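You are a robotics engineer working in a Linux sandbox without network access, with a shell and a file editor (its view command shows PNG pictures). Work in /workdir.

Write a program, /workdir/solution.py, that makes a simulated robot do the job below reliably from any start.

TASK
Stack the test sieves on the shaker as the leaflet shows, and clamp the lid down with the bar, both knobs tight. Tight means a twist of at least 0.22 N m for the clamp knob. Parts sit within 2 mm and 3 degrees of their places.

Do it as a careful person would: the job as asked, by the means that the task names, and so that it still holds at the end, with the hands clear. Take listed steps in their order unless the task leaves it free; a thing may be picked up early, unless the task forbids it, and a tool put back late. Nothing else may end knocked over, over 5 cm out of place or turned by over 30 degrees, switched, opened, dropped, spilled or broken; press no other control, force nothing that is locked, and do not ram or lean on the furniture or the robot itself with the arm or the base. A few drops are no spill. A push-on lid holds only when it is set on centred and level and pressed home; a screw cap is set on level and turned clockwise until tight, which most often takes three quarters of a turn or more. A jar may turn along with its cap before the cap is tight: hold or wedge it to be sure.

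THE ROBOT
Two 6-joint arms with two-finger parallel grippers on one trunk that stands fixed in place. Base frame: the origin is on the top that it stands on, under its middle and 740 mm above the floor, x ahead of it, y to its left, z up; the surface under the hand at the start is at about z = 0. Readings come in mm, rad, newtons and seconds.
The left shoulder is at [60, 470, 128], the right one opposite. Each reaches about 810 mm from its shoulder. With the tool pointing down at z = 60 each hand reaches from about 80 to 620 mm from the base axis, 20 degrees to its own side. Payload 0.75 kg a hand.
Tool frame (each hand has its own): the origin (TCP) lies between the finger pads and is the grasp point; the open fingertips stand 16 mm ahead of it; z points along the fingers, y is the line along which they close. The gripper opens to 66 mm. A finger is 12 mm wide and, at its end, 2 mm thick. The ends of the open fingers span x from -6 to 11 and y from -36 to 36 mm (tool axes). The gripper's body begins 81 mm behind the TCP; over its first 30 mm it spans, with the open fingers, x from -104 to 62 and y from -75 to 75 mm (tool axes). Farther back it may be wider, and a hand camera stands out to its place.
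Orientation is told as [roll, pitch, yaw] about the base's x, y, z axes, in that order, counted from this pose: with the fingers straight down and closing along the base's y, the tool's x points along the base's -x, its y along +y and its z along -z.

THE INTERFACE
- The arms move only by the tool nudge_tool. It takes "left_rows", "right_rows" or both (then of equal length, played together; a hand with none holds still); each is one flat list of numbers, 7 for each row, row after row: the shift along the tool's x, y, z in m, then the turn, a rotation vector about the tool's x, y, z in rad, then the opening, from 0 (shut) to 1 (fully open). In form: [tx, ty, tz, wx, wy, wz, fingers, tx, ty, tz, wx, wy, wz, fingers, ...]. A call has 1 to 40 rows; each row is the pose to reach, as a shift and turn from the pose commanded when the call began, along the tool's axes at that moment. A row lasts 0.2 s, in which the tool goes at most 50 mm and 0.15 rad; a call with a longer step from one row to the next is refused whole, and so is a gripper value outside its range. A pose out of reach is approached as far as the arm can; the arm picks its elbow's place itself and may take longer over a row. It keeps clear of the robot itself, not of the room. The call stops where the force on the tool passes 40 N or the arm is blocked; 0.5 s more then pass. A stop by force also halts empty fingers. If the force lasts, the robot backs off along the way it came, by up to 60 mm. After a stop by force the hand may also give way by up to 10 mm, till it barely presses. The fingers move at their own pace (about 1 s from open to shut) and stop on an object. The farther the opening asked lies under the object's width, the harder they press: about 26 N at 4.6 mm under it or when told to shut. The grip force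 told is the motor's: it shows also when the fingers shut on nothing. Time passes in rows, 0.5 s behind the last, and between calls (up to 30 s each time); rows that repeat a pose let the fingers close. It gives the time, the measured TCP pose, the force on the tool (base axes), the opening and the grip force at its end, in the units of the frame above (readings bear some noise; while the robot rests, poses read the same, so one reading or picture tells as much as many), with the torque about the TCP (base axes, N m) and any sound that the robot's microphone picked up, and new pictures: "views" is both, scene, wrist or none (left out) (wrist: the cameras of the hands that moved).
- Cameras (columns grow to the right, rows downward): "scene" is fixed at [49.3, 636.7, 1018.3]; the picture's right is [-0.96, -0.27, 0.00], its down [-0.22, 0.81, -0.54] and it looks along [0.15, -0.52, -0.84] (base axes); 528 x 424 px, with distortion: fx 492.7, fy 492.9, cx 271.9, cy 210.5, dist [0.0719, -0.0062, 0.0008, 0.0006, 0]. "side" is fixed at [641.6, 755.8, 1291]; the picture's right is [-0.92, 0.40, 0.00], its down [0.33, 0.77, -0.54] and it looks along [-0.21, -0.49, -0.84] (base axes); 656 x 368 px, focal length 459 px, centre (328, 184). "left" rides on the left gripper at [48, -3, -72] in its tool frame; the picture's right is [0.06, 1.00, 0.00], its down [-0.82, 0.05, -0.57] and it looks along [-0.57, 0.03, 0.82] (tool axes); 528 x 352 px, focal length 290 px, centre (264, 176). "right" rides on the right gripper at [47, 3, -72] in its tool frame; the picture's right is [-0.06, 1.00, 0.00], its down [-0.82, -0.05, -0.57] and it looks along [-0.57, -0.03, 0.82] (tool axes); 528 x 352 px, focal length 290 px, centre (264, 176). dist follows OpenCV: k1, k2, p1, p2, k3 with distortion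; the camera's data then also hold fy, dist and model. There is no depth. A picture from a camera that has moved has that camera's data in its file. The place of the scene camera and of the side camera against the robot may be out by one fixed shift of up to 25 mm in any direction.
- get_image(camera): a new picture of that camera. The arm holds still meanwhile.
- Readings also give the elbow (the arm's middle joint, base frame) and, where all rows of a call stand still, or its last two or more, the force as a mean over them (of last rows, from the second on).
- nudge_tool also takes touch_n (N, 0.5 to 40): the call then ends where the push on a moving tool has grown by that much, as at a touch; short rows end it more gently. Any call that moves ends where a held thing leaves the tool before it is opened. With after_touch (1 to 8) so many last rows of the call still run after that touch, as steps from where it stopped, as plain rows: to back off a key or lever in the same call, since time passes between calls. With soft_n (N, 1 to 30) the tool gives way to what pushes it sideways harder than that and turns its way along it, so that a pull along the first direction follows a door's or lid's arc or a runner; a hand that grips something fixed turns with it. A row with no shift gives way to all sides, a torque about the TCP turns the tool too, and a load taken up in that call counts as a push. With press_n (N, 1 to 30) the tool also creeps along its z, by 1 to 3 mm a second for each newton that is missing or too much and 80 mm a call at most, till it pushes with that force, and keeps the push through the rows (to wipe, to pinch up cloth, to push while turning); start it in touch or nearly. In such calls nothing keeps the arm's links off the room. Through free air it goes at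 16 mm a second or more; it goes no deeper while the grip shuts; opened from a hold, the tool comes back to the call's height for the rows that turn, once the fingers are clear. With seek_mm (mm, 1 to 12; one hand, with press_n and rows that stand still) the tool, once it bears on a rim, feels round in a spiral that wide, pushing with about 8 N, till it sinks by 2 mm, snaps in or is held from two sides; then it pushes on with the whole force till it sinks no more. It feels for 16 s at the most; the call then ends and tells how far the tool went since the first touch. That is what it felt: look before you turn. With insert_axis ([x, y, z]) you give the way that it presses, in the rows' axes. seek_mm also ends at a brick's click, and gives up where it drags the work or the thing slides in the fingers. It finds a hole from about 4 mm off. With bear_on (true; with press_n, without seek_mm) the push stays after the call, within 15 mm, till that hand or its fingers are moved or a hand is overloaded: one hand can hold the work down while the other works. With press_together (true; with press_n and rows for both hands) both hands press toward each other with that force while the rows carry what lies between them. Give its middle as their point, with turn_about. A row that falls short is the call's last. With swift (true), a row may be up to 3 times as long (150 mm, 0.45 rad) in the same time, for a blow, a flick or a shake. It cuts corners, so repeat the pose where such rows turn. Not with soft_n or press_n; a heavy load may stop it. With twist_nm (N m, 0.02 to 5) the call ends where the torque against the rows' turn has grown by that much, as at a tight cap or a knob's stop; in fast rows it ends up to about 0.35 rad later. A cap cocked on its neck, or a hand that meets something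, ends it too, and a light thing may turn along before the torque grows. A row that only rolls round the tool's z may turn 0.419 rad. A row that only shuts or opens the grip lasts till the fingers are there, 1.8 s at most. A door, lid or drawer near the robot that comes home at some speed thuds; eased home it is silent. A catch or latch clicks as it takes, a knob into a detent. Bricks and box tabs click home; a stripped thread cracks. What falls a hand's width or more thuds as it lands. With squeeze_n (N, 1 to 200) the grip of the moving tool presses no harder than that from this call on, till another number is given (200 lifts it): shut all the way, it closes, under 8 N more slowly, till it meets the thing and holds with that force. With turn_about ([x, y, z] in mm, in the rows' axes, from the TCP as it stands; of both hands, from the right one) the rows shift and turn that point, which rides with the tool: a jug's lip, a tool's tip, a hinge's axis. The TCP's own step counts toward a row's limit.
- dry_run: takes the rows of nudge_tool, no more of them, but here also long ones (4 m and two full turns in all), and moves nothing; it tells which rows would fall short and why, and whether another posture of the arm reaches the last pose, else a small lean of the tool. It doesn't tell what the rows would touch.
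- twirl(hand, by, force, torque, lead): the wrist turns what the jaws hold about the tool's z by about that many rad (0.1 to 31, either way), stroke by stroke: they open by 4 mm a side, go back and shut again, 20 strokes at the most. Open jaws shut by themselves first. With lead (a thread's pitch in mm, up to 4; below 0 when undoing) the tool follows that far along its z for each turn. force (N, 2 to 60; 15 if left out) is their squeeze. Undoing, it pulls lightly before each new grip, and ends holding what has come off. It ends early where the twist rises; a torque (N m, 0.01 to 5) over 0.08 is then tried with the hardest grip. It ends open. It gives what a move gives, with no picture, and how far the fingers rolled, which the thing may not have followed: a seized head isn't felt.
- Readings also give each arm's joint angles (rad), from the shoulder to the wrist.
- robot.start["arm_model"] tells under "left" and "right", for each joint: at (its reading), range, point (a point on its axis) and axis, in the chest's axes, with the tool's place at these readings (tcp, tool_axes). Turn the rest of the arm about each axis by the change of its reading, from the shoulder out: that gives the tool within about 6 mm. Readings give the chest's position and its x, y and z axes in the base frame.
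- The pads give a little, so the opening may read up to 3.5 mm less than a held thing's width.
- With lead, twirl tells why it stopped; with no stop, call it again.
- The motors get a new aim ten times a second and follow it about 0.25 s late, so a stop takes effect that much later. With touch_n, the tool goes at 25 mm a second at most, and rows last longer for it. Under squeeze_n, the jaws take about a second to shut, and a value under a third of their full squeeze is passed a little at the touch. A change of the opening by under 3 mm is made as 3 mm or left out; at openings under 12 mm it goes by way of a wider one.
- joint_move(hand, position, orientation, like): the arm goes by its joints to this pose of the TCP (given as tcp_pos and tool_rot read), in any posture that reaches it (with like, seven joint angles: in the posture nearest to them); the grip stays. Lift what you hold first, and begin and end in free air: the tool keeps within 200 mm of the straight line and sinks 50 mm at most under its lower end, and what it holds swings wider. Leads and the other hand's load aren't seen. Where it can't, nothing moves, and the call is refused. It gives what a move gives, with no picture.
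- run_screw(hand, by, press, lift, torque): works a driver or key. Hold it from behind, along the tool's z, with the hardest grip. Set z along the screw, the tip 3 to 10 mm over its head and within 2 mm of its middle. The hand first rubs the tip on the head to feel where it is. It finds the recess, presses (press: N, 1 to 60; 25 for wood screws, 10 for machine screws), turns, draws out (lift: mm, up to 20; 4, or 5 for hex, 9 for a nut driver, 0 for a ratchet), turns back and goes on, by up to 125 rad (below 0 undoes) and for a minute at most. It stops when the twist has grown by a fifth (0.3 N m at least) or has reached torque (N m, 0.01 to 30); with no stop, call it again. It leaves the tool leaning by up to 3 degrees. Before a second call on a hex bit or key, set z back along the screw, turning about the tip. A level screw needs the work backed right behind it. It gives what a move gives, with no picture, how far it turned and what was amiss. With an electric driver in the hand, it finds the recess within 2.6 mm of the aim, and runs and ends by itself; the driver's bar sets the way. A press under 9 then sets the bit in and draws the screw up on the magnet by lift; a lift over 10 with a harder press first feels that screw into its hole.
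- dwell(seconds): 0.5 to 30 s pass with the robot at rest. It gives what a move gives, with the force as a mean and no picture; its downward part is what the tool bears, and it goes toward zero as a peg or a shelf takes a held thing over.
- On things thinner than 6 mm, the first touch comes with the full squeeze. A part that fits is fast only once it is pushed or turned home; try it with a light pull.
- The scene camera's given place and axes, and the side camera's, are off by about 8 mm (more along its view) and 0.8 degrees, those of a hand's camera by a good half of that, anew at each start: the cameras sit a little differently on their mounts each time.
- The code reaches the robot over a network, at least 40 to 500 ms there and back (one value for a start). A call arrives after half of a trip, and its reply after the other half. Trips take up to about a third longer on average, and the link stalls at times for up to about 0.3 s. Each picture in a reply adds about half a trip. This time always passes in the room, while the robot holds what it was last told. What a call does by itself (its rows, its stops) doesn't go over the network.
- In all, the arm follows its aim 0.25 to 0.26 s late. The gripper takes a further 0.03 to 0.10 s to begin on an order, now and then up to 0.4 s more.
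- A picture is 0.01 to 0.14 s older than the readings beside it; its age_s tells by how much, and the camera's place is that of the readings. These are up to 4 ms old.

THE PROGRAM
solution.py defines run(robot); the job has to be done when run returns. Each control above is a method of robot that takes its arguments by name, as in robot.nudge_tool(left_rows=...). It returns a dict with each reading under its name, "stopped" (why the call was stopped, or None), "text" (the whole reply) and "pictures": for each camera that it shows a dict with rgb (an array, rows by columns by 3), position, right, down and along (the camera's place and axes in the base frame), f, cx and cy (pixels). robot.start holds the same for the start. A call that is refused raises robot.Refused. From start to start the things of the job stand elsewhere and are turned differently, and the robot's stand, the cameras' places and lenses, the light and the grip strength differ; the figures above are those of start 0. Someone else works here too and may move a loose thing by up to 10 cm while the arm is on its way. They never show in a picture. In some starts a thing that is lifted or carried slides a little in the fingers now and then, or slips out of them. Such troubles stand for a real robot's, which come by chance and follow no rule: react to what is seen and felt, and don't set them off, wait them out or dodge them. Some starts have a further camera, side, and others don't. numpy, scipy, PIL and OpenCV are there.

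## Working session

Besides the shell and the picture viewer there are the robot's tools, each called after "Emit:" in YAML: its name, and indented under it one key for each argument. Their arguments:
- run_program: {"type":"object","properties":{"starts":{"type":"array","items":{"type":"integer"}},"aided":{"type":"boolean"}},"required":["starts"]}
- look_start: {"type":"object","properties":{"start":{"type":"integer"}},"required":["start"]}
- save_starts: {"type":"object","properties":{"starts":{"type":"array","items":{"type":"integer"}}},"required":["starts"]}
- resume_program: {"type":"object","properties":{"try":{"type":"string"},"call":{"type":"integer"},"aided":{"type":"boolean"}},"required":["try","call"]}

Start 0 reads:
time_s: 0.0
left_tcp_pos: [300.2, 469.7, 325.8]
left_tool_rot: [0.002, 0.007, 0.004]
left_force: [-0.5, -0.6, -0.8]
left_ft_torque: [-0.03, -0.02, -0.03]
left_width: 66.1
left_grasp_force: 0.1
left_joint angles: [0.003, -0.335, 0.0, 1.585, -0.002, 1.901, 0.003]
left_elbow: [16.9, 469.9, 430.8]
right_tcp_pos: [285.1, -210.9, 320.6]
right_tool_rot: [-0.008, 0.006, 0.002]
right_force: [0.7, 0.0, -0.1]
right_ft_torque: [0.03, 0.05, 0.0]
right_width: 66.1
right_grasp_force: 0.1
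right_joint angles: [0.857, 0.002, 0.0, 1.257, -0.002, 1.894, 0.853]
right_elbow: [99.0, -424.9, 427.8]
chest position: [0.1, 0.0, 127.9]
chest axes: [[1.0, 0.0004, 0.0], [-0.0004, 1.0, 0.0], [0.0, 0.0, 1.0]]
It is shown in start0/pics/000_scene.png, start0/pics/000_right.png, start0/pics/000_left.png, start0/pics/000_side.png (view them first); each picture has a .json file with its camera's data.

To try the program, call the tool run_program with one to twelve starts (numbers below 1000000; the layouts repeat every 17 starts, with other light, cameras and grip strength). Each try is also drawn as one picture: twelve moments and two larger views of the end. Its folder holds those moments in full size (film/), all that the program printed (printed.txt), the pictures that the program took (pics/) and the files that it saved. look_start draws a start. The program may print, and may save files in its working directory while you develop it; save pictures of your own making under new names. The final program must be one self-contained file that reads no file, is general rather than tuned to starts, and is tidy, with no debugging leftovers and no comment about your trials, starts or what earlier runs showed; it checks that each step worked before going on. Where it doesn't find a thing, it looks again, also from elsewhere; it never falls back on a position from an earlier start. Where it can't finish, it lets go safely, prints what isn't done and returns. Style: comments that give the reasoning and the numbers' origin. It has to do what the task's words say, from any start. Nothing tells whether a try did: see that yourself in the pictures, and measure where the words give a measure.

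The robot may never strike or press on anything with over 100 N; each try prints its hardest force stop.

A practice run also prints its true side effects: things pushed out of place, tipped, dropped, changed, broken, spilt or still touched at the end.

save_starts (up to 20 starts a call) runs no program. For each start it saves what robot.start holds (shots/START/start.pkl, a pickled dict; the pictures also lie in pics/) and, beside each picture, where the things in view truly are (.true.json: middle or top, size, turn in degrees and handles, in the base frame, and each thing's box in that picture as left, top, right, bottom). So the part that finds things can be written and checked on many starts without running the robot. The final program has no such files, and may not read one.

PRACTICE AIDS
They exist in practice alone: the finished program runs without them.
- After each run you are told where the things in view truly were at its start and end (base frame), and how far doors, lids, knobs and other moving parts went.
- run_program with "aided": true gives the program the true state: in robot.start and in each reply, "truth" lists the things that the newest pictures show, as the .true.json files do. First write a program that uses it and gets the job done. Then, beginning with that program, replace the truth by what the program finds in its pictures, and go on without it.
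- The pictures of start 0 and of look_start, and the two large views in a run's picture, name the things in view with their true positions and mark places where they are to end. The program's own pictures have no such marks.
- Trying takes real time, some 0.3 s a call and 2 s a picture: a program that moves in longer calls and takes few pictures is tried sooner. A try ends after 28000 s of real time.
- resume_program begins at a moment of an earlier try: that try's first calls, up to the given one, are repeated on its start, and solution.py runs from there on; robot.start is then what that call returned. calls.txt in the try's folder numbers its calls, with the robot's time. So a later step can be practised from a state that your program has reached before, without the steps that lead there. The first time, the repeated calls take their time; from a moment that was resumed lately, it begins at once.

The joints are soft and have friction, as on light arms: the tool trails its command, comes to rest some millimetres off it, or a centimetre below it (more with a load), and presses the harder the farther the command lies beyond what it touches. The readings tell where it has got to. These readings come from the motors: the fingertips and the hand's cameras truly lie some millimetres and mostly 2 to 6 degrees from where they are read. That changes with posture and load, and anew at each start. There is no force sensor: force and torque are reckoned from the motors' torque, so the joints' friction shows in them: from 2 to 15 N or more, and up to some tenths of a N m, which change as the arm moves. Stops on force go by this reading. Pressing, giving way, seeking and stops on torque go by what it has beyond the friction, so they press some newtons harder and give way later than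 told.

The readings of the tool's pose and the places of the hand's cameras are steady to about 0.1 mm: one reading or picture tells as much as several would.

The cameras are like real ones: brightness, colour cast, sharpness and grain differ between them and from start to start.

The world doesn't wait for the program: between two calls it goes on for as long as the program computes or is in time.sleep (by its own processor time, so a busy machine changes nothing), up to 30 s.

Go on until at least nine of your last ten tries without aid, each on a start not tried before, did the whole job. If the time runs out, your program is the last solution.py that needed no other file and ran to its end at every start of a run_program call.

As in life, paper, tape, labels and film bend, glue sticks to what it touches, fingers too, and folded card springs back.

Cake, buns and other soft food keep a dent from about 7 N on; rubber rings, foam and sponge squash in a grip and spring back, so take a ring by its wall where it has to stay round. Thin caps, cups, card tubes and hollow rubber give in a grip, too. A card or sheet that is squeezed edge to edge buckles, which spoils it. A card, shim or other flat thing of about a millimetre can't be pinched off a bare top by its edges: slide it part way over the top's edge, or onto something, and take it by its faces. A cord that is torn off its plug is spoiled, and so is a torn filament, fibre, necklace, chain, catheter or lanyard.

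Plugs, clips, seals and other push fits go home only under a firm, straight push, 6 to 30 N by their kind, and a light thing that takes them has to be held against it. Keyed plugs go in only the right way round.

```bash
cd /workdir; ls -laR . | head -50; cat start0/pics/*.json; nproc; free -g; python3 -c "import cv2, scipy, numpy; print(cv2.__version__, scipy.__version__, numpy.__version__)"
```

```text
.:
total 16
drwxr-xr-x  4 agent agent 4096 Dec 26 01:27 .
drwxr-xr-x 22 root  root  4096 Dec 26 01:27 ..
drwxr-xr-x  2 agent agent 4096 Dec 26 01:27 pics
drwxr-xr-x  3 agent agent 4096 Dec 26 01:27 start0

./pics:
total 8
drwxr-xr-x 2 agent agent 4096 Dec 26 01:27 .
drwxr-xr-x 4 agent agent 4096 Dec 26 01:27 ..

./start0:
total 12
drwxr-xr-x 3 agent agent 4096 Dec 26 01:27 .
drwxr-xr-x 4 agent agent 4096 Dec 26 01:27 ..
drwxr-xr-x 2 agent agent 4096 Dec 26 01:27 pics

./start0/pics:
total 1252
drwxr-xr-x 2 agent agent   4096 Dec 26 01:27 .
drwxr-xr-x 3 agent agent   4096 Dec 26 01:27 ..
-rw-r--r-- 1 agent agent    194 Jan  1  1970 000_left.json
-rw-r--r-- 1 agent agent 241750 Jan  1  1970 000_left.png
-rw-r--r-- 1 agent agent    198 Jan  1  1970 000_right.json
-rw-r--r-- 1 agent agent 282775 Jan  1  1970 000_right.png
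-rw-r--r-- 1 agent agent    273 Jan  1  1970 000_scene.json
-rw-r--r-- 1 agent agent 353358 Jan  1  1970 000_scene.png
-rw-r--r-- 1 agent agent    194 Jan  1  1970 000_side.json
-rw-r--r-- 1 agent agent 368168 Jan  1  1970 000_side.png
{"position": [253.6, 466.3, 398.2], "right": [-0.0628, 0.998, 0.0018], "down": [0.8211, 0.0505, 0.5686], "along": [0.5674, 0.0372, -0.8226], "f": 289.8, "cx": 264.0, "cy": 176.0, "age_s": 0.052}{"position": [238.3, -207.9, 391.4], "right": [0.0581, 0.9983, -0.0089], "down": [0.8202, -0.0427, 0.5706], "along": [0.5692, -0.0403, -0.8211], "f": 289.8, "cx": 264.0, "cy": 176.0, "age_s": 0.049}{"position": [49.3, 636.7, 1018.3], "right": [-0.9636, -0.2672, 0.0], "down": [-0.2242, 0.8085, -0.5442], "along": [0.1454, -0.5244, -0.839], "f": 492.7, "cx": 271.9, "cy": 210.5, "fy": 492.9, "dist": [0.0719, -0.0062, 0.0008, 0.0006, 0], "model": "radial", "age_s": 0.026}{"position": [641.6, 755.8, 1291.0], "right": [-0.9178, 0.397, 0.0], "down": [0.3348, 0.774, -0.5374], "along": [-0.2133, -0.4933, -0.8433], "f": 458.9, "cx": 328.0, "cy": 184.0, "age_s": 0.034}2
               total        used        free      shared  buff/cache   available
Mem:               3           0           3           0           0           3
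Swap:              0           0           0
4.12.0 1.16.1 2.3.5
```

View /workdir/start0/pics/000_scene.png

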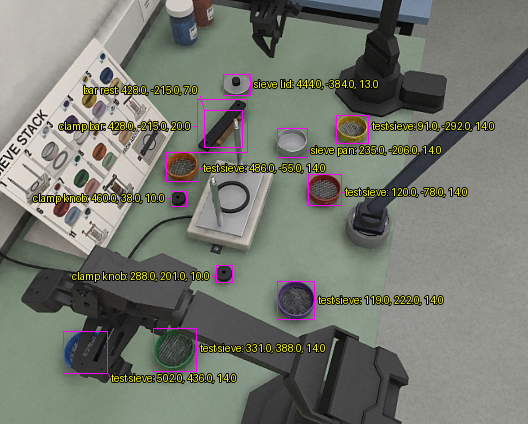

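View /workdir/start0/pics/000_right.png

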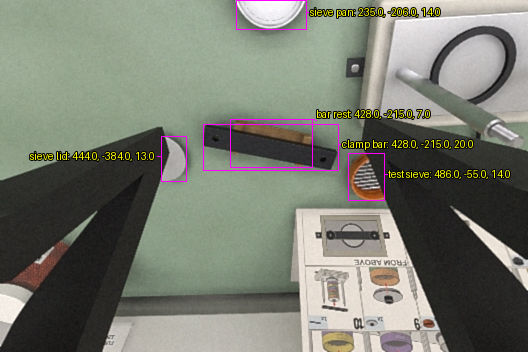

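View /workdir/start0/pics/000_left.png

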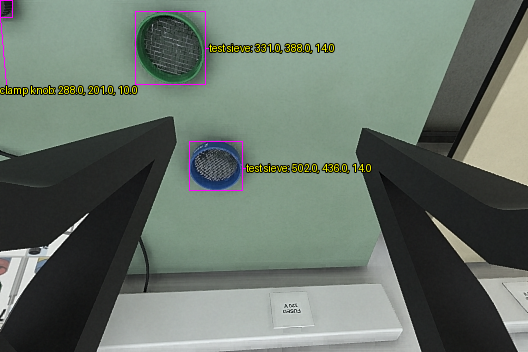

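View /workdir/start0/pics/000_side.png

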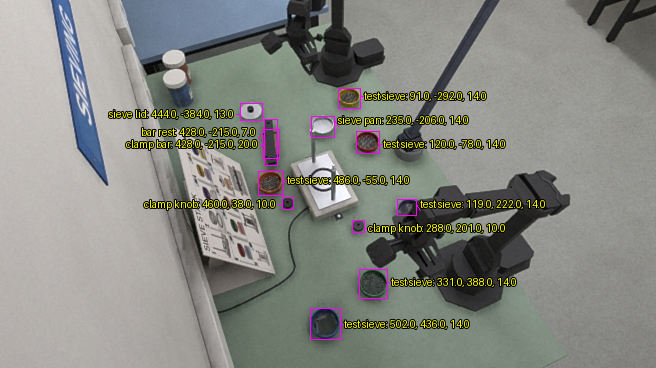

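Emit:
save_starts:
  starts: [0,1,2,3,4,5,6,7,8,9,10,11,12,13,14,15,16]

```text
shots/0: start.pkl, pics/000_scene.true.json, pics/000_right.true.json, pics/000_left.true.json, pics/000_side.true.json
shots/1: start.pkl, pics/000_scene.true.json, pics/000_right.true.json, pics/000_left.true.json, pics/000_side.true.json
shots/2: start.pkl, pics/000_scene.true.json, pics/000_right.true.json, pics/000_left.true.json, pics/000_side.true.json
shots/3: start.pkl, pics/000_scene.true.json, pics/000_right.true.json, pics/000_left.true.json, pics/000_side.true.json
shots/4: start.pkl, pics/000_scene.true.json, pics/000_right.true.json, pics/000_left.true.json, pics/000_side.true.json
shots/5: start.pkl, pics/000_scene.true.json, pics/000_right.true.json, pics/000_left.true.json, pics/000_side.true.json
shots/6: start.pkl, pics/000_scene.true.json, pics/000_right.true.json, pics/000_left.true.json, pics/000_side.true.json
shots/7: start.pkl, pics/000_scene.true.json, pics/000_right.true.json, pics/000_left.true.json, pics/000_side.true.json
shots/8: start.pkl, pics/000_scene.true.json, pics/000_right.true.json, pics/000_left.true.json, pics/000_side.true.json
shots/9: start.pkl, pics/000_scene.true.json, pics/000_right.true.json, pics/000_left.true.json, pics/000_side.true.json
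shots/10: start.pkl, pics/000_scene.true.json, pics/000_right.true.json, pics/000_left.true.json, pics/000_side.true.json
shots/11: start.pkl, pics/000_scene.true.json, pics/000_right.true.json, pics/000_left.true.json, pics/000_side.true.json
shots/12: start.pkl, pics/000_scene.true.json, pics/000_right.true.json, pics/000_left.true.json, pics/000_side.true.json
shots/13: start.pkl, pics/000_scene.true.json, pics/000_right.true.json, pics/000_left.true.json, pics/000_side.true.json
shots/14: start.pkl, pics/000_scene.true.json, pics/000_right.true.json, pics/000_left.true.json, pics/000_side.true.json
shots/15: start.pkl, pics/000_scene.true.json, pics/000_right.true.json, pics/000_left.true.json, pics/000_side.true.json
shots/16: start.pkl, pics/000_scene.true.json, pics/000_right.true.json, pics/000_left.true.json, pics/000_side.true.json
```

```bash
cd /workdir; ls shots/0 shots/0/pics; cat shots/0/pics/000_scene.true.json; python3 -c "
import pickle, pprint
s=pickle.load(open('shots/0/start.pkl','rb'))
for k,v in s.items():
    if k=='pictures':
        for c,p in v.items():
            print(c,{a:(b if a!='rgb' else b.shape) for a,b in p.items()})
    else: print(k, ':', v)
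"
```

```text
shots/0:
pics
start.pkl

shots/0/pics:
000_left.json
000_left.png
000_left.true.json
000_right.json
000_right.png
000_right.true.json
000_scene.json
000_scene.png
000_scene.true.json
000_side.json
000_side.png
000_side.true.json
{"time_s": 0.0, "things": [{"name": "sieve pan", "centre": [235.0, -206.0, 14.0], "size": [81.0, 81.0, 27.0], "yaw": 29.0, "tilt": 0, "foot_top_z": [0.0, 27.0], "box": [277, 128, 307, 157]}, {"name": "test sieve", "centre": [119.0, 222.0, 14.0], "size": [81.0, 81.0, 27.0], "yaw": -82.0, "tilt": 0, "foot_top_z": [0.0, 27.0], "box": [277, 281, 314, 319]}, {"name": "test sieve", "centre": [91.0, -292.0, 14.0], "size": [81.0, 81.0, 27.0], "yaw": -44.0, "tilt": 0, "foot_top_z": [0.0, 27.0], "box": [336, 115, 368, 143]}, {"name": "test sieve", "centre": [502.0, 436.0, 14.0], "size": [81.0, 81.0, 27.0], "yaw": 64.0, "tilt": 0, "foot_top_z": [0.0, 27.0], "box": [63, 331, 107, 373]}, {"name": "test sieve", "centre": [120.0, -78.0, 14.0], "size": [81.0, 81.0, 27.0], "yaw": 91.0, "tilt": 0, "foot_top_z": [0.0, 27.0], "box": [308, 174, 341, 205]}, {"name": "test sieve", "centre": [331.0, 388.0, 14.0], "size": [81.0, 81.0, 27.0], "yaw": 166.0, "tilt": 0, "foot_top_z": [0.0, 27.0], "box": [153, 328, 196, 371]}, {"name": "test sieve", "centre": [486.0, -55.0, 14.0], "size": [81.0, 81.0, 27.0], "yaw": -175.0, "tilt": 0, "foot_top_z": [0.0, 27.0], "box": [166, 152, 199, 181]}, {"name": "sieve lid", "centre": [444.0, -384.0, 13.0], "size": [80.0, 80.0, 26.0], "yaw": -140.0, "tilt": 0, "foot_top_z": [0.0, 26.0], "box": [223, 74, 250, 95]}, {"name": "clamp bar", "centre": [428.0, -215.0, 20.0], "size": [190.0, 30.0, 12.0], "yaw": -105.0, "tilt": 0, "foot_top_z": [14.0, 26.0], "box": [197, 99, 247, 152]}, {"name": "clamp knob", "centre": [460.0, 38.0,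 10.0], "size": [36.0, 36.0, 20.0], "yaw": 22.0, "tilt": 0, "foot_top_z": [0.0, 20.0], "box": [171, 191, 186, 206]}, {"name": "clamp knob", "centre": [288.0, 201.0, 10.0], "size": [36.0, 36.0, 20.0], "yaw": -38.0, "tilt": 0, "foot_top_z": [0.0, 20.0], "box": [216, 265, 232, 282]}, {"name": "bar rest", "centre": [428.0, -215.0, 7.0], "size": [112.0, 50.0, 14.0], "yaw": -105.0, "tilt": 0, "foot_top_z": [0.0, 14.0], "box": [204, 110, 242, 147]}]}stopped : None
text : time_s: 0.0
left_tcp_pos: [300.2, 469.7, 325.8]
left_tool_rot: [0.002, 0.007, 0.004]
left_force: [-0.5, -0.6, -0.8]
left_ft_torque: [-0.03, -0.02, -0.03]
left_width: 66.1
left_grasp_force: 0.1
left_joint angles: [0.003, -0.335, 0.0, 1.585, -0.002, 1.901, 0.003]
left_elbow: [16.9, 469.9, 430.8]
right_tcp_pos: [285.1, -210.9, 320.6]
right_tool_rot: [-0.008, 0.006, 0.002]
right_force: [0.7, 0.0, -0.1]
right_ft_torque: [0.03, 0.05, 0.0]
right_width: 66.1
right_grasp_force: 0.1
right_joint angles: [0.857, 0.002, 0.0, 1.257, -0.002, 1.894, 0.853]
right_elbow: [99.0, -424.9, 427.8]
chest position: [0.1, 0.0, 127.9]
chest axes: [[1.0, 0.0004, 0.0], [-0.0004, 1.0, 0.0], [0.0, 0.0, 1.0]]
time_s : 0.0
left_tcp_pos : [300.2, 469.7, 325.8]
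left_tool_rot : [0.002, 0.007, 0.004]
left_force : [-0.5, -0.6, -0.8]
left_ft_torque : [-0.03, -0.02, -0.03]
left_width : 66.1
left_grasp_force : 0.1
left_joint angles : [0.003, -0.335, 0.0, 1.585, -0.002, 1.901, 0.003]
left_elbow : [16.9, 469.9, 430.8]
right_tcp_pos : [285.1, -210.9, 320.6]
right_tool_rot : [-0.008, 0.006, 0.002]
right_force : [0.7, 0.0, -0.1]
right_ft_torque : [0.03, 0.05, 0.0]
right_width : 66.1
right_grasp_force : 0.1
right_joint angles : [0.857, 0.002, 0.0, 1.257, -0.002, 1.894, 0.853]
right_elbow : [99.0, -424.9, 427.8]
chest position : [0.1, 0.0, 127.9]
chest axes : [[1.0, 0.0004, 0.0], [-0.0004, 1.0, 0.0], [0.0, 0.0, 1.0]]
scene {'position': array([  49.3,  636.7, 1018.3]), 'right': array([-0.9636, -0.2672,  0.    ]), 'down': array([-0.2242,  0.8085, -0.5442]), 'along': array([ 0.1454, -0.5244, -0.839 ]), 'f': 492.7, 'cx': 271.9, 'cy': 210.5, 'fy': 492.9, 'dist': array([ 0.0719, -0.0062,  0.0008,  0.0006,  0.    ]), 'model': 'radial', 'age_s': 0.026, 'rgb': (424, 528, 3)}
right {'position': array([ 238.3, -207.9,  391.4]), 'right': array([ 0.0581,  0.9983, -0.0089]), 'down': array([ 0.8202, -0.0427,  0.5706]), 'along': array([ 0.5692, -0.0403, -0.8211]), 'f': 289.8, 'cx': 264.0, 'cy': 176.0, 'age_s': 0.049, 'rgb': (352, 528, 3)}
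left {'position': array([253.6, 466.3, 398.2]), 'right': array([-0.0628,  0.998 ,  0.0018]), 'down': array([0.8211, 0.0505, 0.5686]), 'along': array([ 0.5674,  0.0372, -0.8226]), 'f': 289.8, 'cx': 264.0, 'cy': 176.0, 'age_s': 0.052, 'rgb': (352, 528, 3)}
side {'position': array([ 641.6,  755.8, 1291. ]), 'right': array([-0.9178,  0.397 ,  0.    ]), 'down': array([ 0.3348,  0.774 , -0.5374]), 'along': array([-0.2133, -0.4933, -0.8433]), 'f': 458.9, 'cx': 328.0, 'cy': 184.0, 'age_s': 0.034, 'rgb': (368, 656, 3)}
arm_model : {'left': {'at': [0.00279, -0.33545, 0.0, 1.58546, -0.00157, 1.89979, 0.00401], 'range': [[-3.05433, 3.05433], [-1.81514, 1.22173], [0.0, 0.0], [0.03491, 3.10669], [-3.05433, 3.05433], [-1.8326, 2.19911], [-3.05433, 3.05433]], 'point': [[60.0, 470.0, -48.0], [60.0, 470.0, 0.0], [60.0, 470.0, 0.0], [17.5, 470.1, 302.9], [207.3, 469.6, 366.0], [302.2, 469.3, 397.5], [301.3, 469.5, 292.8]], 'axis': [[0.0, 0.0, -1.0], [0.0029, 1.0, 0.0], [0.0, 0.0, 0.0], [0.0029, 1.0, 0.0], [-0.949, 0.0027, -0.3153], [0.0024, 1.0, 0.0014], [0.0082, -0.0014, 1.0]], 'slides': [False, False, False, False, False, False, False], 'tcp': [300.6, 469.6, 197.8], 'tool_axes': [[-1.0, -0.0025, 0.0074], [-0.0025, 1.0, 0.0015], [-0.0074, 0.0014, -1.0]]}, 'right': {'at': [0.85626, 0.00105, 0.0, 1.25716, -0.00087, 1.89368, 0.85399], 'range': [[-3.05433, 3.05433], [-1.81514, 1.22173], [0.0, 0.0], [0.03491, 3.10669], [-3.05433, 3.05433], [-1.8326, 2.19911], [-3.05433, 3.05433]], 'point': [[60.0, -470.0, -48.0], [60.0, -470.0, 0.0], [60.0, -470.0, 0.0], [99.2, -424.8, 300.0], [223.9, -281.0, 361.5], [286.3, -209.2, 392.2], [285.7, -210.0, 287.5]], 'axis': [[0.0, 0.0, 1.0], [-0.7554, 0.6553, 0.0], [0.0, 0.0, 0.0], [-0.7554, 0.6553, 0.0], [0.6235, 0.7188, 0.3076], [-0.7552, 0.6555, -0.0009], [-0.006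, -0.0083, -0.9999]], 'slides': [False, False, False, False, False, False, False], 'tcp': [285.2, -210.8, 192.5], 'tool_axes': [[-1.0, -0.0012, 0.0052], [-0.0012, 1.0, -0.0083], [-0.0052, -0.0083, -1.0]]}}
```

```bash
cd /workdir; mkdir -p tmp; cat > mont.py <<'E'
import sys, numpy as np, pickle
from PIL import Image, ImageDraw
def mont(ims, cols, out, scale=1, labels=None):
    w=max(i.shape[1] for i in ims); h=max(i.shape[0] for i in ims)
    rows=(len(ims)+cols-1)//cols
    M=np.zeros((rows*h,cols*w,3),np.uint8)
    for k,i in enumerate(ims):
        if i.ndim==2: i=np.dstack([i]*3)
        M[(k//cols)*h:(k//cols)*h+i.shape[0],(k%cols)*w:(k%cols)*w+i.shape[1]]=i[...,:3]
    im=Image.fromarray(M)
    if scale!=1: im=im.resize((int(im.width*scale),int(im.height*scale)),Image.LANCZOS)
    if labels:
        d=ImageDraw.Draw(im)
        for k,l in enumerate(labels): d.text(((k%cols)*w*scale+3,(k//cols)*h*scale+3),str(l),fill=(255,255,0))
    im.save(out)
E
python3 -c "
from mont import *
S=[pickle.load(open(f'shots/{i}/start.pkl','rb')) for i in range(17)]
mont([s['pictures']['scene']['rgb'] for s in S[:9]],3,'tmp/a.png',labels=range(9))
mont([s['pictures']['scene']['rgb'] for s in S[9:]],3,'tmp/b.png',labels=range(9,17))
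for i,s in enumerate(S):
    p=s['pictures']
    print(i,list(p),p['scene']['position'],p['scene']['along'],p['scene']['f'],p['scene']['rgb'].shape,p['left']['rgb'].shape,p['left']['f'],p['left'].get('dist'),s['left_tcp_pos'],s['right_tcp_pos'],s['chest position'], s['arm_model']['left']['point'][1])
"
```

```text
0 ['scene', 'right', 'left', 'side'] [  49.3  636.7 1018.3] [ 0.1454 -0.5244 -0.839 ] 492.7 (424, 528, 3) (352, 528, 3) 289.8 None [300.2, 469.7, 325.8] [285.1, -210.9, 320.6] [0.1, 0.0, 127.9] [60.0, 470.0, 0.0]
1 ['scene', 'right', 'left', 'side'] [-164.5  468.5  956. ] [ 0.3908 -0.4819 -0.7842] 462.7 (424, 528, 3) (352, 528, 3) 289.8 None [300.6, 470.6, 326.2] [300.1, -469.8, 326.0] [0.0, 0.2, 128.0] [60.0, 470.0, 0.0]
2 ['scene', 'right', 'left', 'side'] [541.6 753.7 718.9] [-0.3285 -0.6702 -0.6655] 403.4 (424, 528, 3) (352, 528, 3) 289.8 None [272.8, 99.4, 319.6] [305.2, -180.1, 320.8] [0.0, 0.1, 127.9] [60.0, 470.0, 0.0]
3 ['scene', 'right', 'left', 'side'] [602.4 772.8 862.6] [-0.2492 -0.5658 -0.786 ] 400.4 (424, 528, 3) (352, 528, 3) 289.8 None [295.1, 196.5, 320.6] [279.2, -80.9, 319.4] [0.1, 0.1, 128.0] [60.0, 470.0, 0.0]
4 ['scene', 'right', 'left', 'side'] [-119.5  446.8  994.7] [ 0.3434 -0.4862 -0.8035] 443.4 (424, 528, 3) (352, 528, 3) 289.8 None [300.9, 470.2, 326.0] [360.8, -442.3, 321.0] [-0.0, 0.1, 128.0] [60.0, 470.0, 0.0]
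5 ['scene', 'right', 'left', 'side'] [ -694.7 -1611.1  1375.6] [ 0.4437  0.7103 -0.5465] 573.5 (424, 528, 3) (352, 528, 3) 289.8 None [279.6, 79.2, 319.3] [297.2, -192.9, 320.6] [-0.1, -0.2, 128.0] [60.0, 470.0, 0.0]
6 ['scene', 'right', 'left', 'side'] [ 82.6 717.5 923.4] [ 0.197  -0.5714 -0.7967] 429.6 (424, 528, 3) (352, 528, 3) 289.8 None [300.4, 470.3, 326.1] [262.6, -123.6, 320.3] [-0.1, -0.0, 128.0] [60.0, 470.0, 0.0]
7 ['scene', 'right', 'left', 'side'] [-438.1 -758.7 1040.3] [ 0.5501  0.5395 -0.6374] 573.5 (424, 528, 3) (352, 528, 3) 289.8 None [297.8, 192.0, 321.1] [276.7, -87.5, 319.5] [-0.0, -0.0, 127.9] [60.0, 470.0, 0.0]
8 ['scene', 'right', 'left', 'side'] [-870.  1473.5 1421.3] [ 0.4908 -0.6598 -0.569 ] 573.5 (424, 528, 3) (352, 528, 3) 289.8 None [300.1, 470.3, 326.3] [284.8, -211.0, 320.6] [0.1, 0.1, 128.0] [60.0, 470.0, 0.0]
9 ['scene', 'right', 'left', 'side'] [-216.9  838.1 1206.1] [ 0.3139 -0.5341 -0.785 ] 561.6 (424, 528, 3) (352, 528, 3) 289.8 None [300.0, 470.3, 326.2] [288.5, -205.1, 320.6] [-0.0, -0.1, 127.7] [60.0, 470.0, 0.0]
10 ['scene', 'right', 'left', 'side'] [-373.9 -547.9 1288. ] [ 0.4238  0.427  -0.7988] 573.5 (424, 528, 3) (352, 528, 3) 289.8 None [309.8, 172.8, 319.8] [281.1, -73.5, 319.3] [-0.1, -0.1, 128.1] [60.0, 470.0, 0.0]
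11 ['scene', 'right', 'left', 'side'] [-168.6 -458.9 1014.9] [ 0.352   0.4553 -0.8178] 532.7 (424, 528, 3) (352, 528, 3) 289.8 None [294.0, 198.2, 320.2] [300.4, -470.0, 326.4] [0.0, -0.1, 128.1] [60.0, 470.0, 0.0]
12 ['scene', 'right', 'left', 'side'] [614.6 645.  877.4] [-0.3095 -0.5564 -0.7711] 402.0 (424, 528, 3) (352, 528, 3) 289.8 None [274.9, 92.5, 319.3] [308.2, -174.8, 320.0] [-0.0, 0.0, 127.9] [60.0, 470.0, 0.0]
13 ['scene', 'right', 'left', 'side'] [ -97.6  709.2 1005.3] [ 0.2896 -0.4645 -0.8369] 470.7 (424, 528, 3) (352, 528, 3) 289.8 None [276.6, 89.3, 319.2] [260.7, -127.5, 320.2] [0.0, -0.0, 128.0] [60.0, 470.0, 0.0]
14 ['scene', 'right', 'left', 'side'] [-787.4 1159.3 1059.8] [ 0.5798 -0.631  -0.5155] 573.5 (424, 528, 3) (352, 528, 3) 289.8 None [300.4, 470.6, 325.9] [277.8, -219.8, 321.1] [-0.1, -0.2, 127.9] [60.0, 470.0, 0.0]
15 ['scene', 'right', 'left', 'side'] [ 626.8 -440.8  892.7] [-0.3912  0.4221 -0.8178] 491.4 (424, 528, 3) (352, 528, 3) 289.8 None [272.2, 101.6, 319.8] [263.6, -120.4, 320.3] [-0.1, -0.1, 127.8] [60.0, 470.0, 0.0]
16 ['scene', 'right', 'left', 'side'] [-207.  -458.9  949.6] [ 0.451   0.491  -0.7454] 544.9 (424, 528, 3) (352, 528, 3) 289.8 None [266.2, 234.4, 346.0] [300.1, -469.9, 326.0] [0.0, -0.0, 128.0] [60.0, 470.0, 0.0]
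```

View /workdir/tmp/a.png

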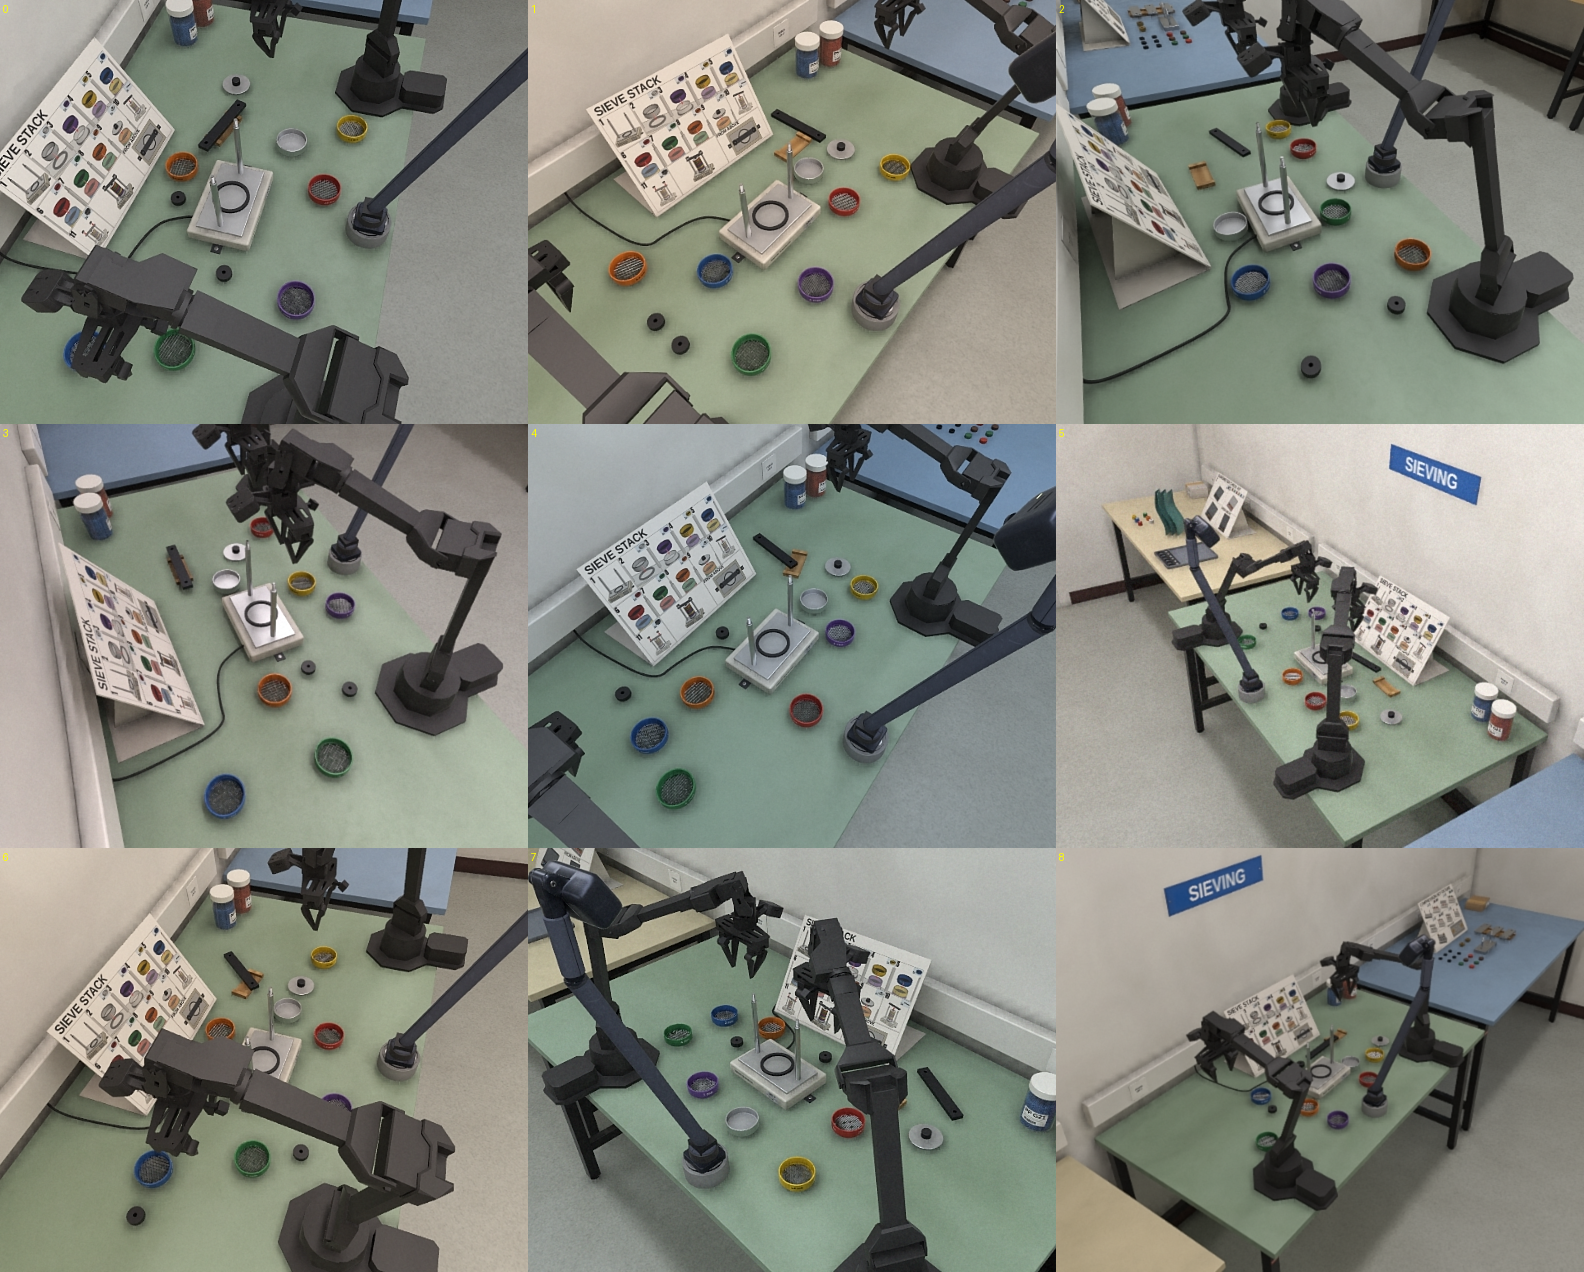

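View /workdir/tmp/b.png

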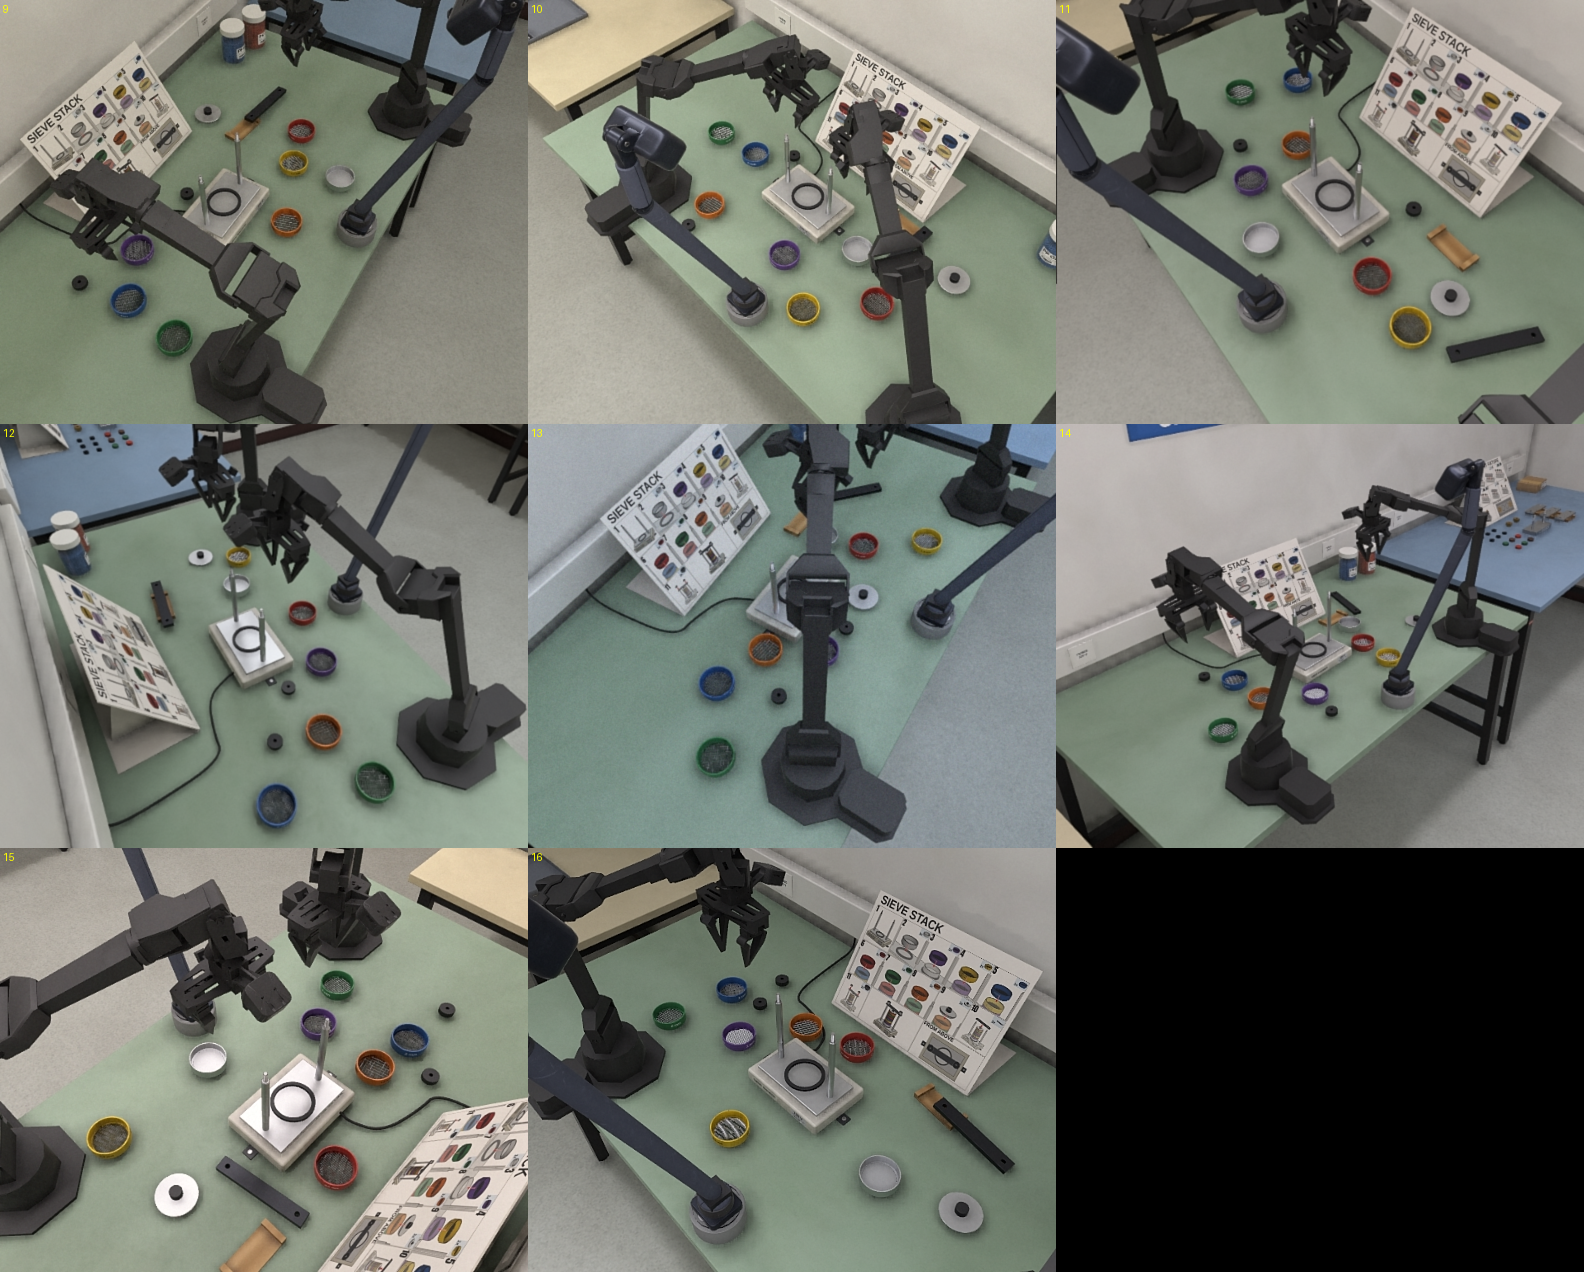

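```bash
cd /workdir; python3 -c "
import json,glob
for i in range(17):
    T={}
    for f in glob.glob(f'shots/{i}/pics/*.true.json'):
        for t in json.load(open(f))['things']:
            T[(t['name'],tuple(t['centre']))]=t
    print(i)
    out={}
    for k in sorted(T):
        t=T[k]
        ex={a:b for a,b in t.items() if a not in ('name','centre','size','yaw','tilt','foot_top_z','box')}
        s='(%d,%d,%d)'%tuple(t['centre'])
        if 'bar' in t['name'] or t['tilt']: s+=' y%d t%s z%s'%(t['yaw'],t['tilt'],t['foot_top_z'])
        if ex: s+=str(ex)
        out.setdefault(t['name'],[]).append(s)
    print('   '+' | '.join(n.split()[-1]+' '+' '.join(v) for n,v in out.items()))
"
```

```text
0
   rest (428,-215,7) y-105 t0 z[0.0, 14.0] | bar (428,-215,20) y-105 t0 z[14.0, 26.0] | knob (288,201,10) (460,38,10) | lid (444,-384,13) | pan (235,-206,14) | sieve (91,-292,14) (119,222,14) (120,-78,14) (331,388,14) (486,-55,14) (502,436,14)
1
   rest (463,-280,7) y-90 t0 z[0.0, 14.0] | bar (511,-361,6) y-179 t0 z[0.0, 12.0] | knob (266,324,10) (346,322,10) | lid (349,-358,13) | pan (364,-228,14) | sieve (133,39,14) (137,248,14) (188,-386,14) (225,-200,14) (336,156,14) (497,276,14)
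2
   rest (463,-230,7) y-90 t0 z[0.0, 14.0] | bar (344,-368,6) y-72 t0 z[0.0, 12.0] | knob (211,391,10) (420,433,10) | leaflet (645,-76,133) | lid (120,-30,13) | pan (449,21,14) | sieve (104,293,14) (152,-218,14) (180,-358,14) (195,87,14) (302,280,14) (458,208,14)
3
   rest (473,-171,7) y-91 t0 z[0.0, 14.0] | bar (473,-171,20) y-91 t0 z[14.0, 26.0] | knob (217,400,10) (279,305,10) | leaflet (666,137,133) | lid (289,-177,13) | pan (363,-58,14) | sieve (105,158,14) (165,38,14) (168,-248,14) (336,530,14) (383,332,14) (572,511,14)
4
   rest (476,-389,7) y-70 t0 z[0.0, 14.0] | bar (563,-397,8) y-13 t2 z[0.0, 17.0] | knob (476,-44,10) (547,240,10) | jar (658,-640,63) | lid (360,-455,13) | pan (337,-286,14) | sieve (153,18,14) (212,-231,14) (246,-419,14) (275,331,14) (401,133,14) (412,279,14)
5
   rest (463,-230,7) y-90 t0 z[0.0, 14.0] | bar (483,-35,6) y102 t0 z[0.0, 12.0] | knob (251,406,10) (448,266,10) | leaflet (645,-64,133) | lid (369,-381,13) | pan (300,-192,14) | sieve (132,322,14) (178,-172,14) (178,5,14) (217,-325,14) (406,437,14) (516,377,14)
6
   rest (478,-172,7) y-99 t0 z[0.0, 14.0] | bar (519,-221,9) y-42 t2 z[0.0, 18.0] | knob (169,318,10) (457,554,10) | lid (319,-211,13) | pan (326,-92,14) | sieve (121,187,14) (190,-34,14) (268,366,14) (283,-346,14) (469,453,14) (482,36,14)
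7
   rest (463,-130,7) y-90 t0 z[0.0, 14.0] | bar (575,-222,6) y63 t0 z[0.0, 12.0] | knob (339,302,10) (467,77,10) | leaflet (644,151,133) | lid (424,-288,13) | pan (145,49,14) | sieve (127,-159,14) (159,223,14) (239,446,14) (323,-135,14) (394,426,14) (451,280,14)
8
   rest (417,-330,7) y-93 t0 z[0.0, 14.0] | bar (408,-216,15) y-95 t5 z[0.0, 29.0] | knob (309,239,10) (405,-57,10) | leaflet (592,-99,133) | lid (230,-415,13) | pan (234,-182,14) | sieve (68,146,14) (110,-132,14) (185,-295,14) (202,153,14) (205,387,14) (395,206,14)
9
   rest (452,-168,7) y-96 t0 z[0.0, 14.0] | bar (442,-286,14) y87 t5 z[0.0, 29.0] | knob (445,127,10) (504,481,10) | lid (577,-166,13) | pan (111,-131,14) | sieve (164,75,14) (224,482,14) (249,-114,14) (291,-238,14) (372,461,14) (444,339,14)
10
   rest (465,-117,7) y-92 t0 z[0.0, 14.0] | bar (392,-167,15) y-4 t6 z[0.0, 31.0] | knob (46,293,10) (424,273,10) | leaflet (608,65,133) | lid (421,-308,13) | pan (308,-83,14) | sieve (89,-103,14) (129,304,14) (164,41,14) (228,-219,14) (331,494,14) (346,356,14)
11
   bar (320,-337,6) y-24 t0 z[0.0, 12.0] | knob (201,409,10) (413,-4,10) | leaflet (611,102,133) | jar (588,-540,63) (608,-440,63) | lid (321,-214,13) | pan (87,139,14) | sieve (160,295,14) (208,-214,14) (222,-80,14) (305,574,14) (316,319,14) (457,518,14)
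12
   rest (483,-245,7) y-98 t0 z[0.0, 14.0] | bar (483,-245,20) y-98 t0 z[14.0, 26.0] | knob (303,186,10) (402,295,10) | leaflet (643,-25,133) | lid (298,-401,13) | pan (255,-211,14) | sieve (139,-14,14) (188,159,14) (190,-334,14) (263,473,14) (293,328,14) (466,416,14)
13
   rest (463,-130,7) y-90 t0 z[0.0, 14.0] | bar (396,-304,6) y-133 t0 z[0.0, 12.0] | knob (168,131,10) (209,372,10) | leaflet (643,103,133) | lid (180,21,13) | pan (369,-99,14) | sieve (118,-231,14) (185,220,14) (244,557,14) (259,-128,14) (302,288,14) (347,420,14)
14
   rest (463,-230,7) y-90 t0 z[0.0, 14.0] | bar (511,-353,6) y161 t0 z[0.0, 12.0] | knob (97,187,10) (510,324,10) | leaflet (617,-36,133) | lid (223,-417,13) | pan (379,-224,14) | sieve (144,-145,14) (188,160,14) (263,447,14) (265,-160,14) (291,281,14) (422,275,14)
15
   rest (463,-280,7) y-90 t0 z[0.0, 14.0] | bar (397,-192,6) y8 t0 z[0.0, 12.0] | knob (412,416,10) (486,230,10) | lid (291,-303,13) | pan (116,-64,14) | sieve (113,-318,14) (178,302,14) (224,177,14) (388,168,14) (400,280,14) (470,-68,14)
16
   bar (485,-211,16) y-96 t6 z[0.0, 32.0] | knob (428,395,10) (531,426,10) | jar (638,-540,63) (658,-440,63) | lid (331,-296,13) | pan (274,-148,14) | sieve (131,137,14) (232,513,14) (314,337,14) (408,485,14) (453,249,14) (494,117,14)
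```

Emit:
look_start:
  start: 16

```text
time_s: 0.0
left_tcp_pos: [266.2, 234.4, 346.0]
left_tool_rot: [0.007, 0.007, -0.002]
left_force: [0.4, -0.6, -0.4]
left_ft_torque: [0.01, -0.02, -0.03]
left_width: 65.9
left_grasp_force: 0.1
left_joint angles: [0.852, -0.073, 0.0, 1.253, 0.0, 1.972, 0.85]
left_elbow: [84.9, 442.1, 431.9]
right_tcp_pos: [300.1, -469.9, 326.0]
right_tool_rot: [0.002, 0.007, -0.003]
right_force: [-0.4, 0.8, -0.1]
right_ft_torque: [0.02, 0.0, 0.04]
right_width: 65.9
right_grasp_force: 0.0
right_joint angles: [0.0, -0.337, 0.0, 1.585, 0.002, 1.901, 0.003]
right_elbow: [16.9, -470.0, 430.9]
chest position: [0.0, -0.0, 128.0]
chest axes: [[1.0, 0.0, 0.0], [0.0, 1.0, 0.0], [0.0, 0.0, 1.0]]
pictures: runs/002_start16/pics/000_scene.png, runs/002_start16/pics/000_right.png, runs/002_start16/pics/000_left.png, runs/002_start16/pics/000_side.png
```

View /workdir/runs/002_start16/pics/000_scene.png

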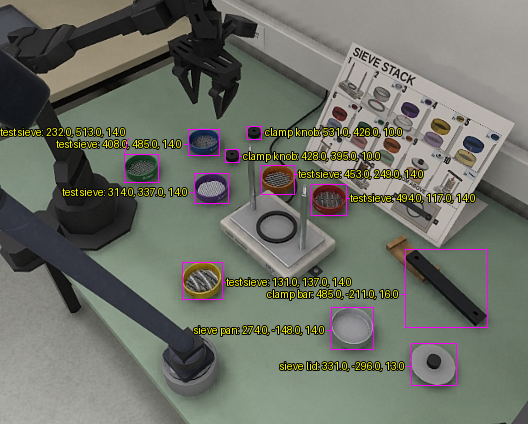

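```bash
cd /workdir; python3 -c "
from mont import *
S=[pickle.load(open(f'shots/{i}/start.pkl','rb')) for i in range(17)]
mont([S[i]['pictures'][c]['rgb'] for i,c in [(2,'left'),(3,'right'),(7,'right'),(10,'right'),(13,'left'),(15,'left')]],2,'tmp/a.png',scale=1.5)
"; grep -h -A0 leaflet shots/2/pics/*.true.json | python3 -c "
import sys,json
for l in sys.stdin:
    for t in json.loads(l)['things']:
        if 'leaf' in t['name']: print(t)
"
```

```text
{'name': 'leaflet', 'centre': [645.0, -76.0, 133.0], 'size': [420.0, 193.0, 265.0], 'yaw': -83.0, 'tilt': 0, 'foot_top_z': [0.0, 265.0], 'box': [0, 194, 276, 352]}Traceback (most recent call last):
  File "<string>", line 4, in <module>
    for t in json.loads(l)['things']:
             ~~~~~~~~~~^^^
    return _default_decoder.decode(s)
           ~~~~~~~~~~~~~~~~~~~~~~~^^^
    obj, end = self.raw_decode(s, idx=_w(s, 0).end())
               ~~~~~~~~~~~~~~~^^^^^^^^^^^^^^^^^^^^^^^
    raise JSONDecodeError("Expecting value", s, err.value) from None
json.decoder.JSONDecodeError: Expecting value: line 1 column 1 (char 0)
```

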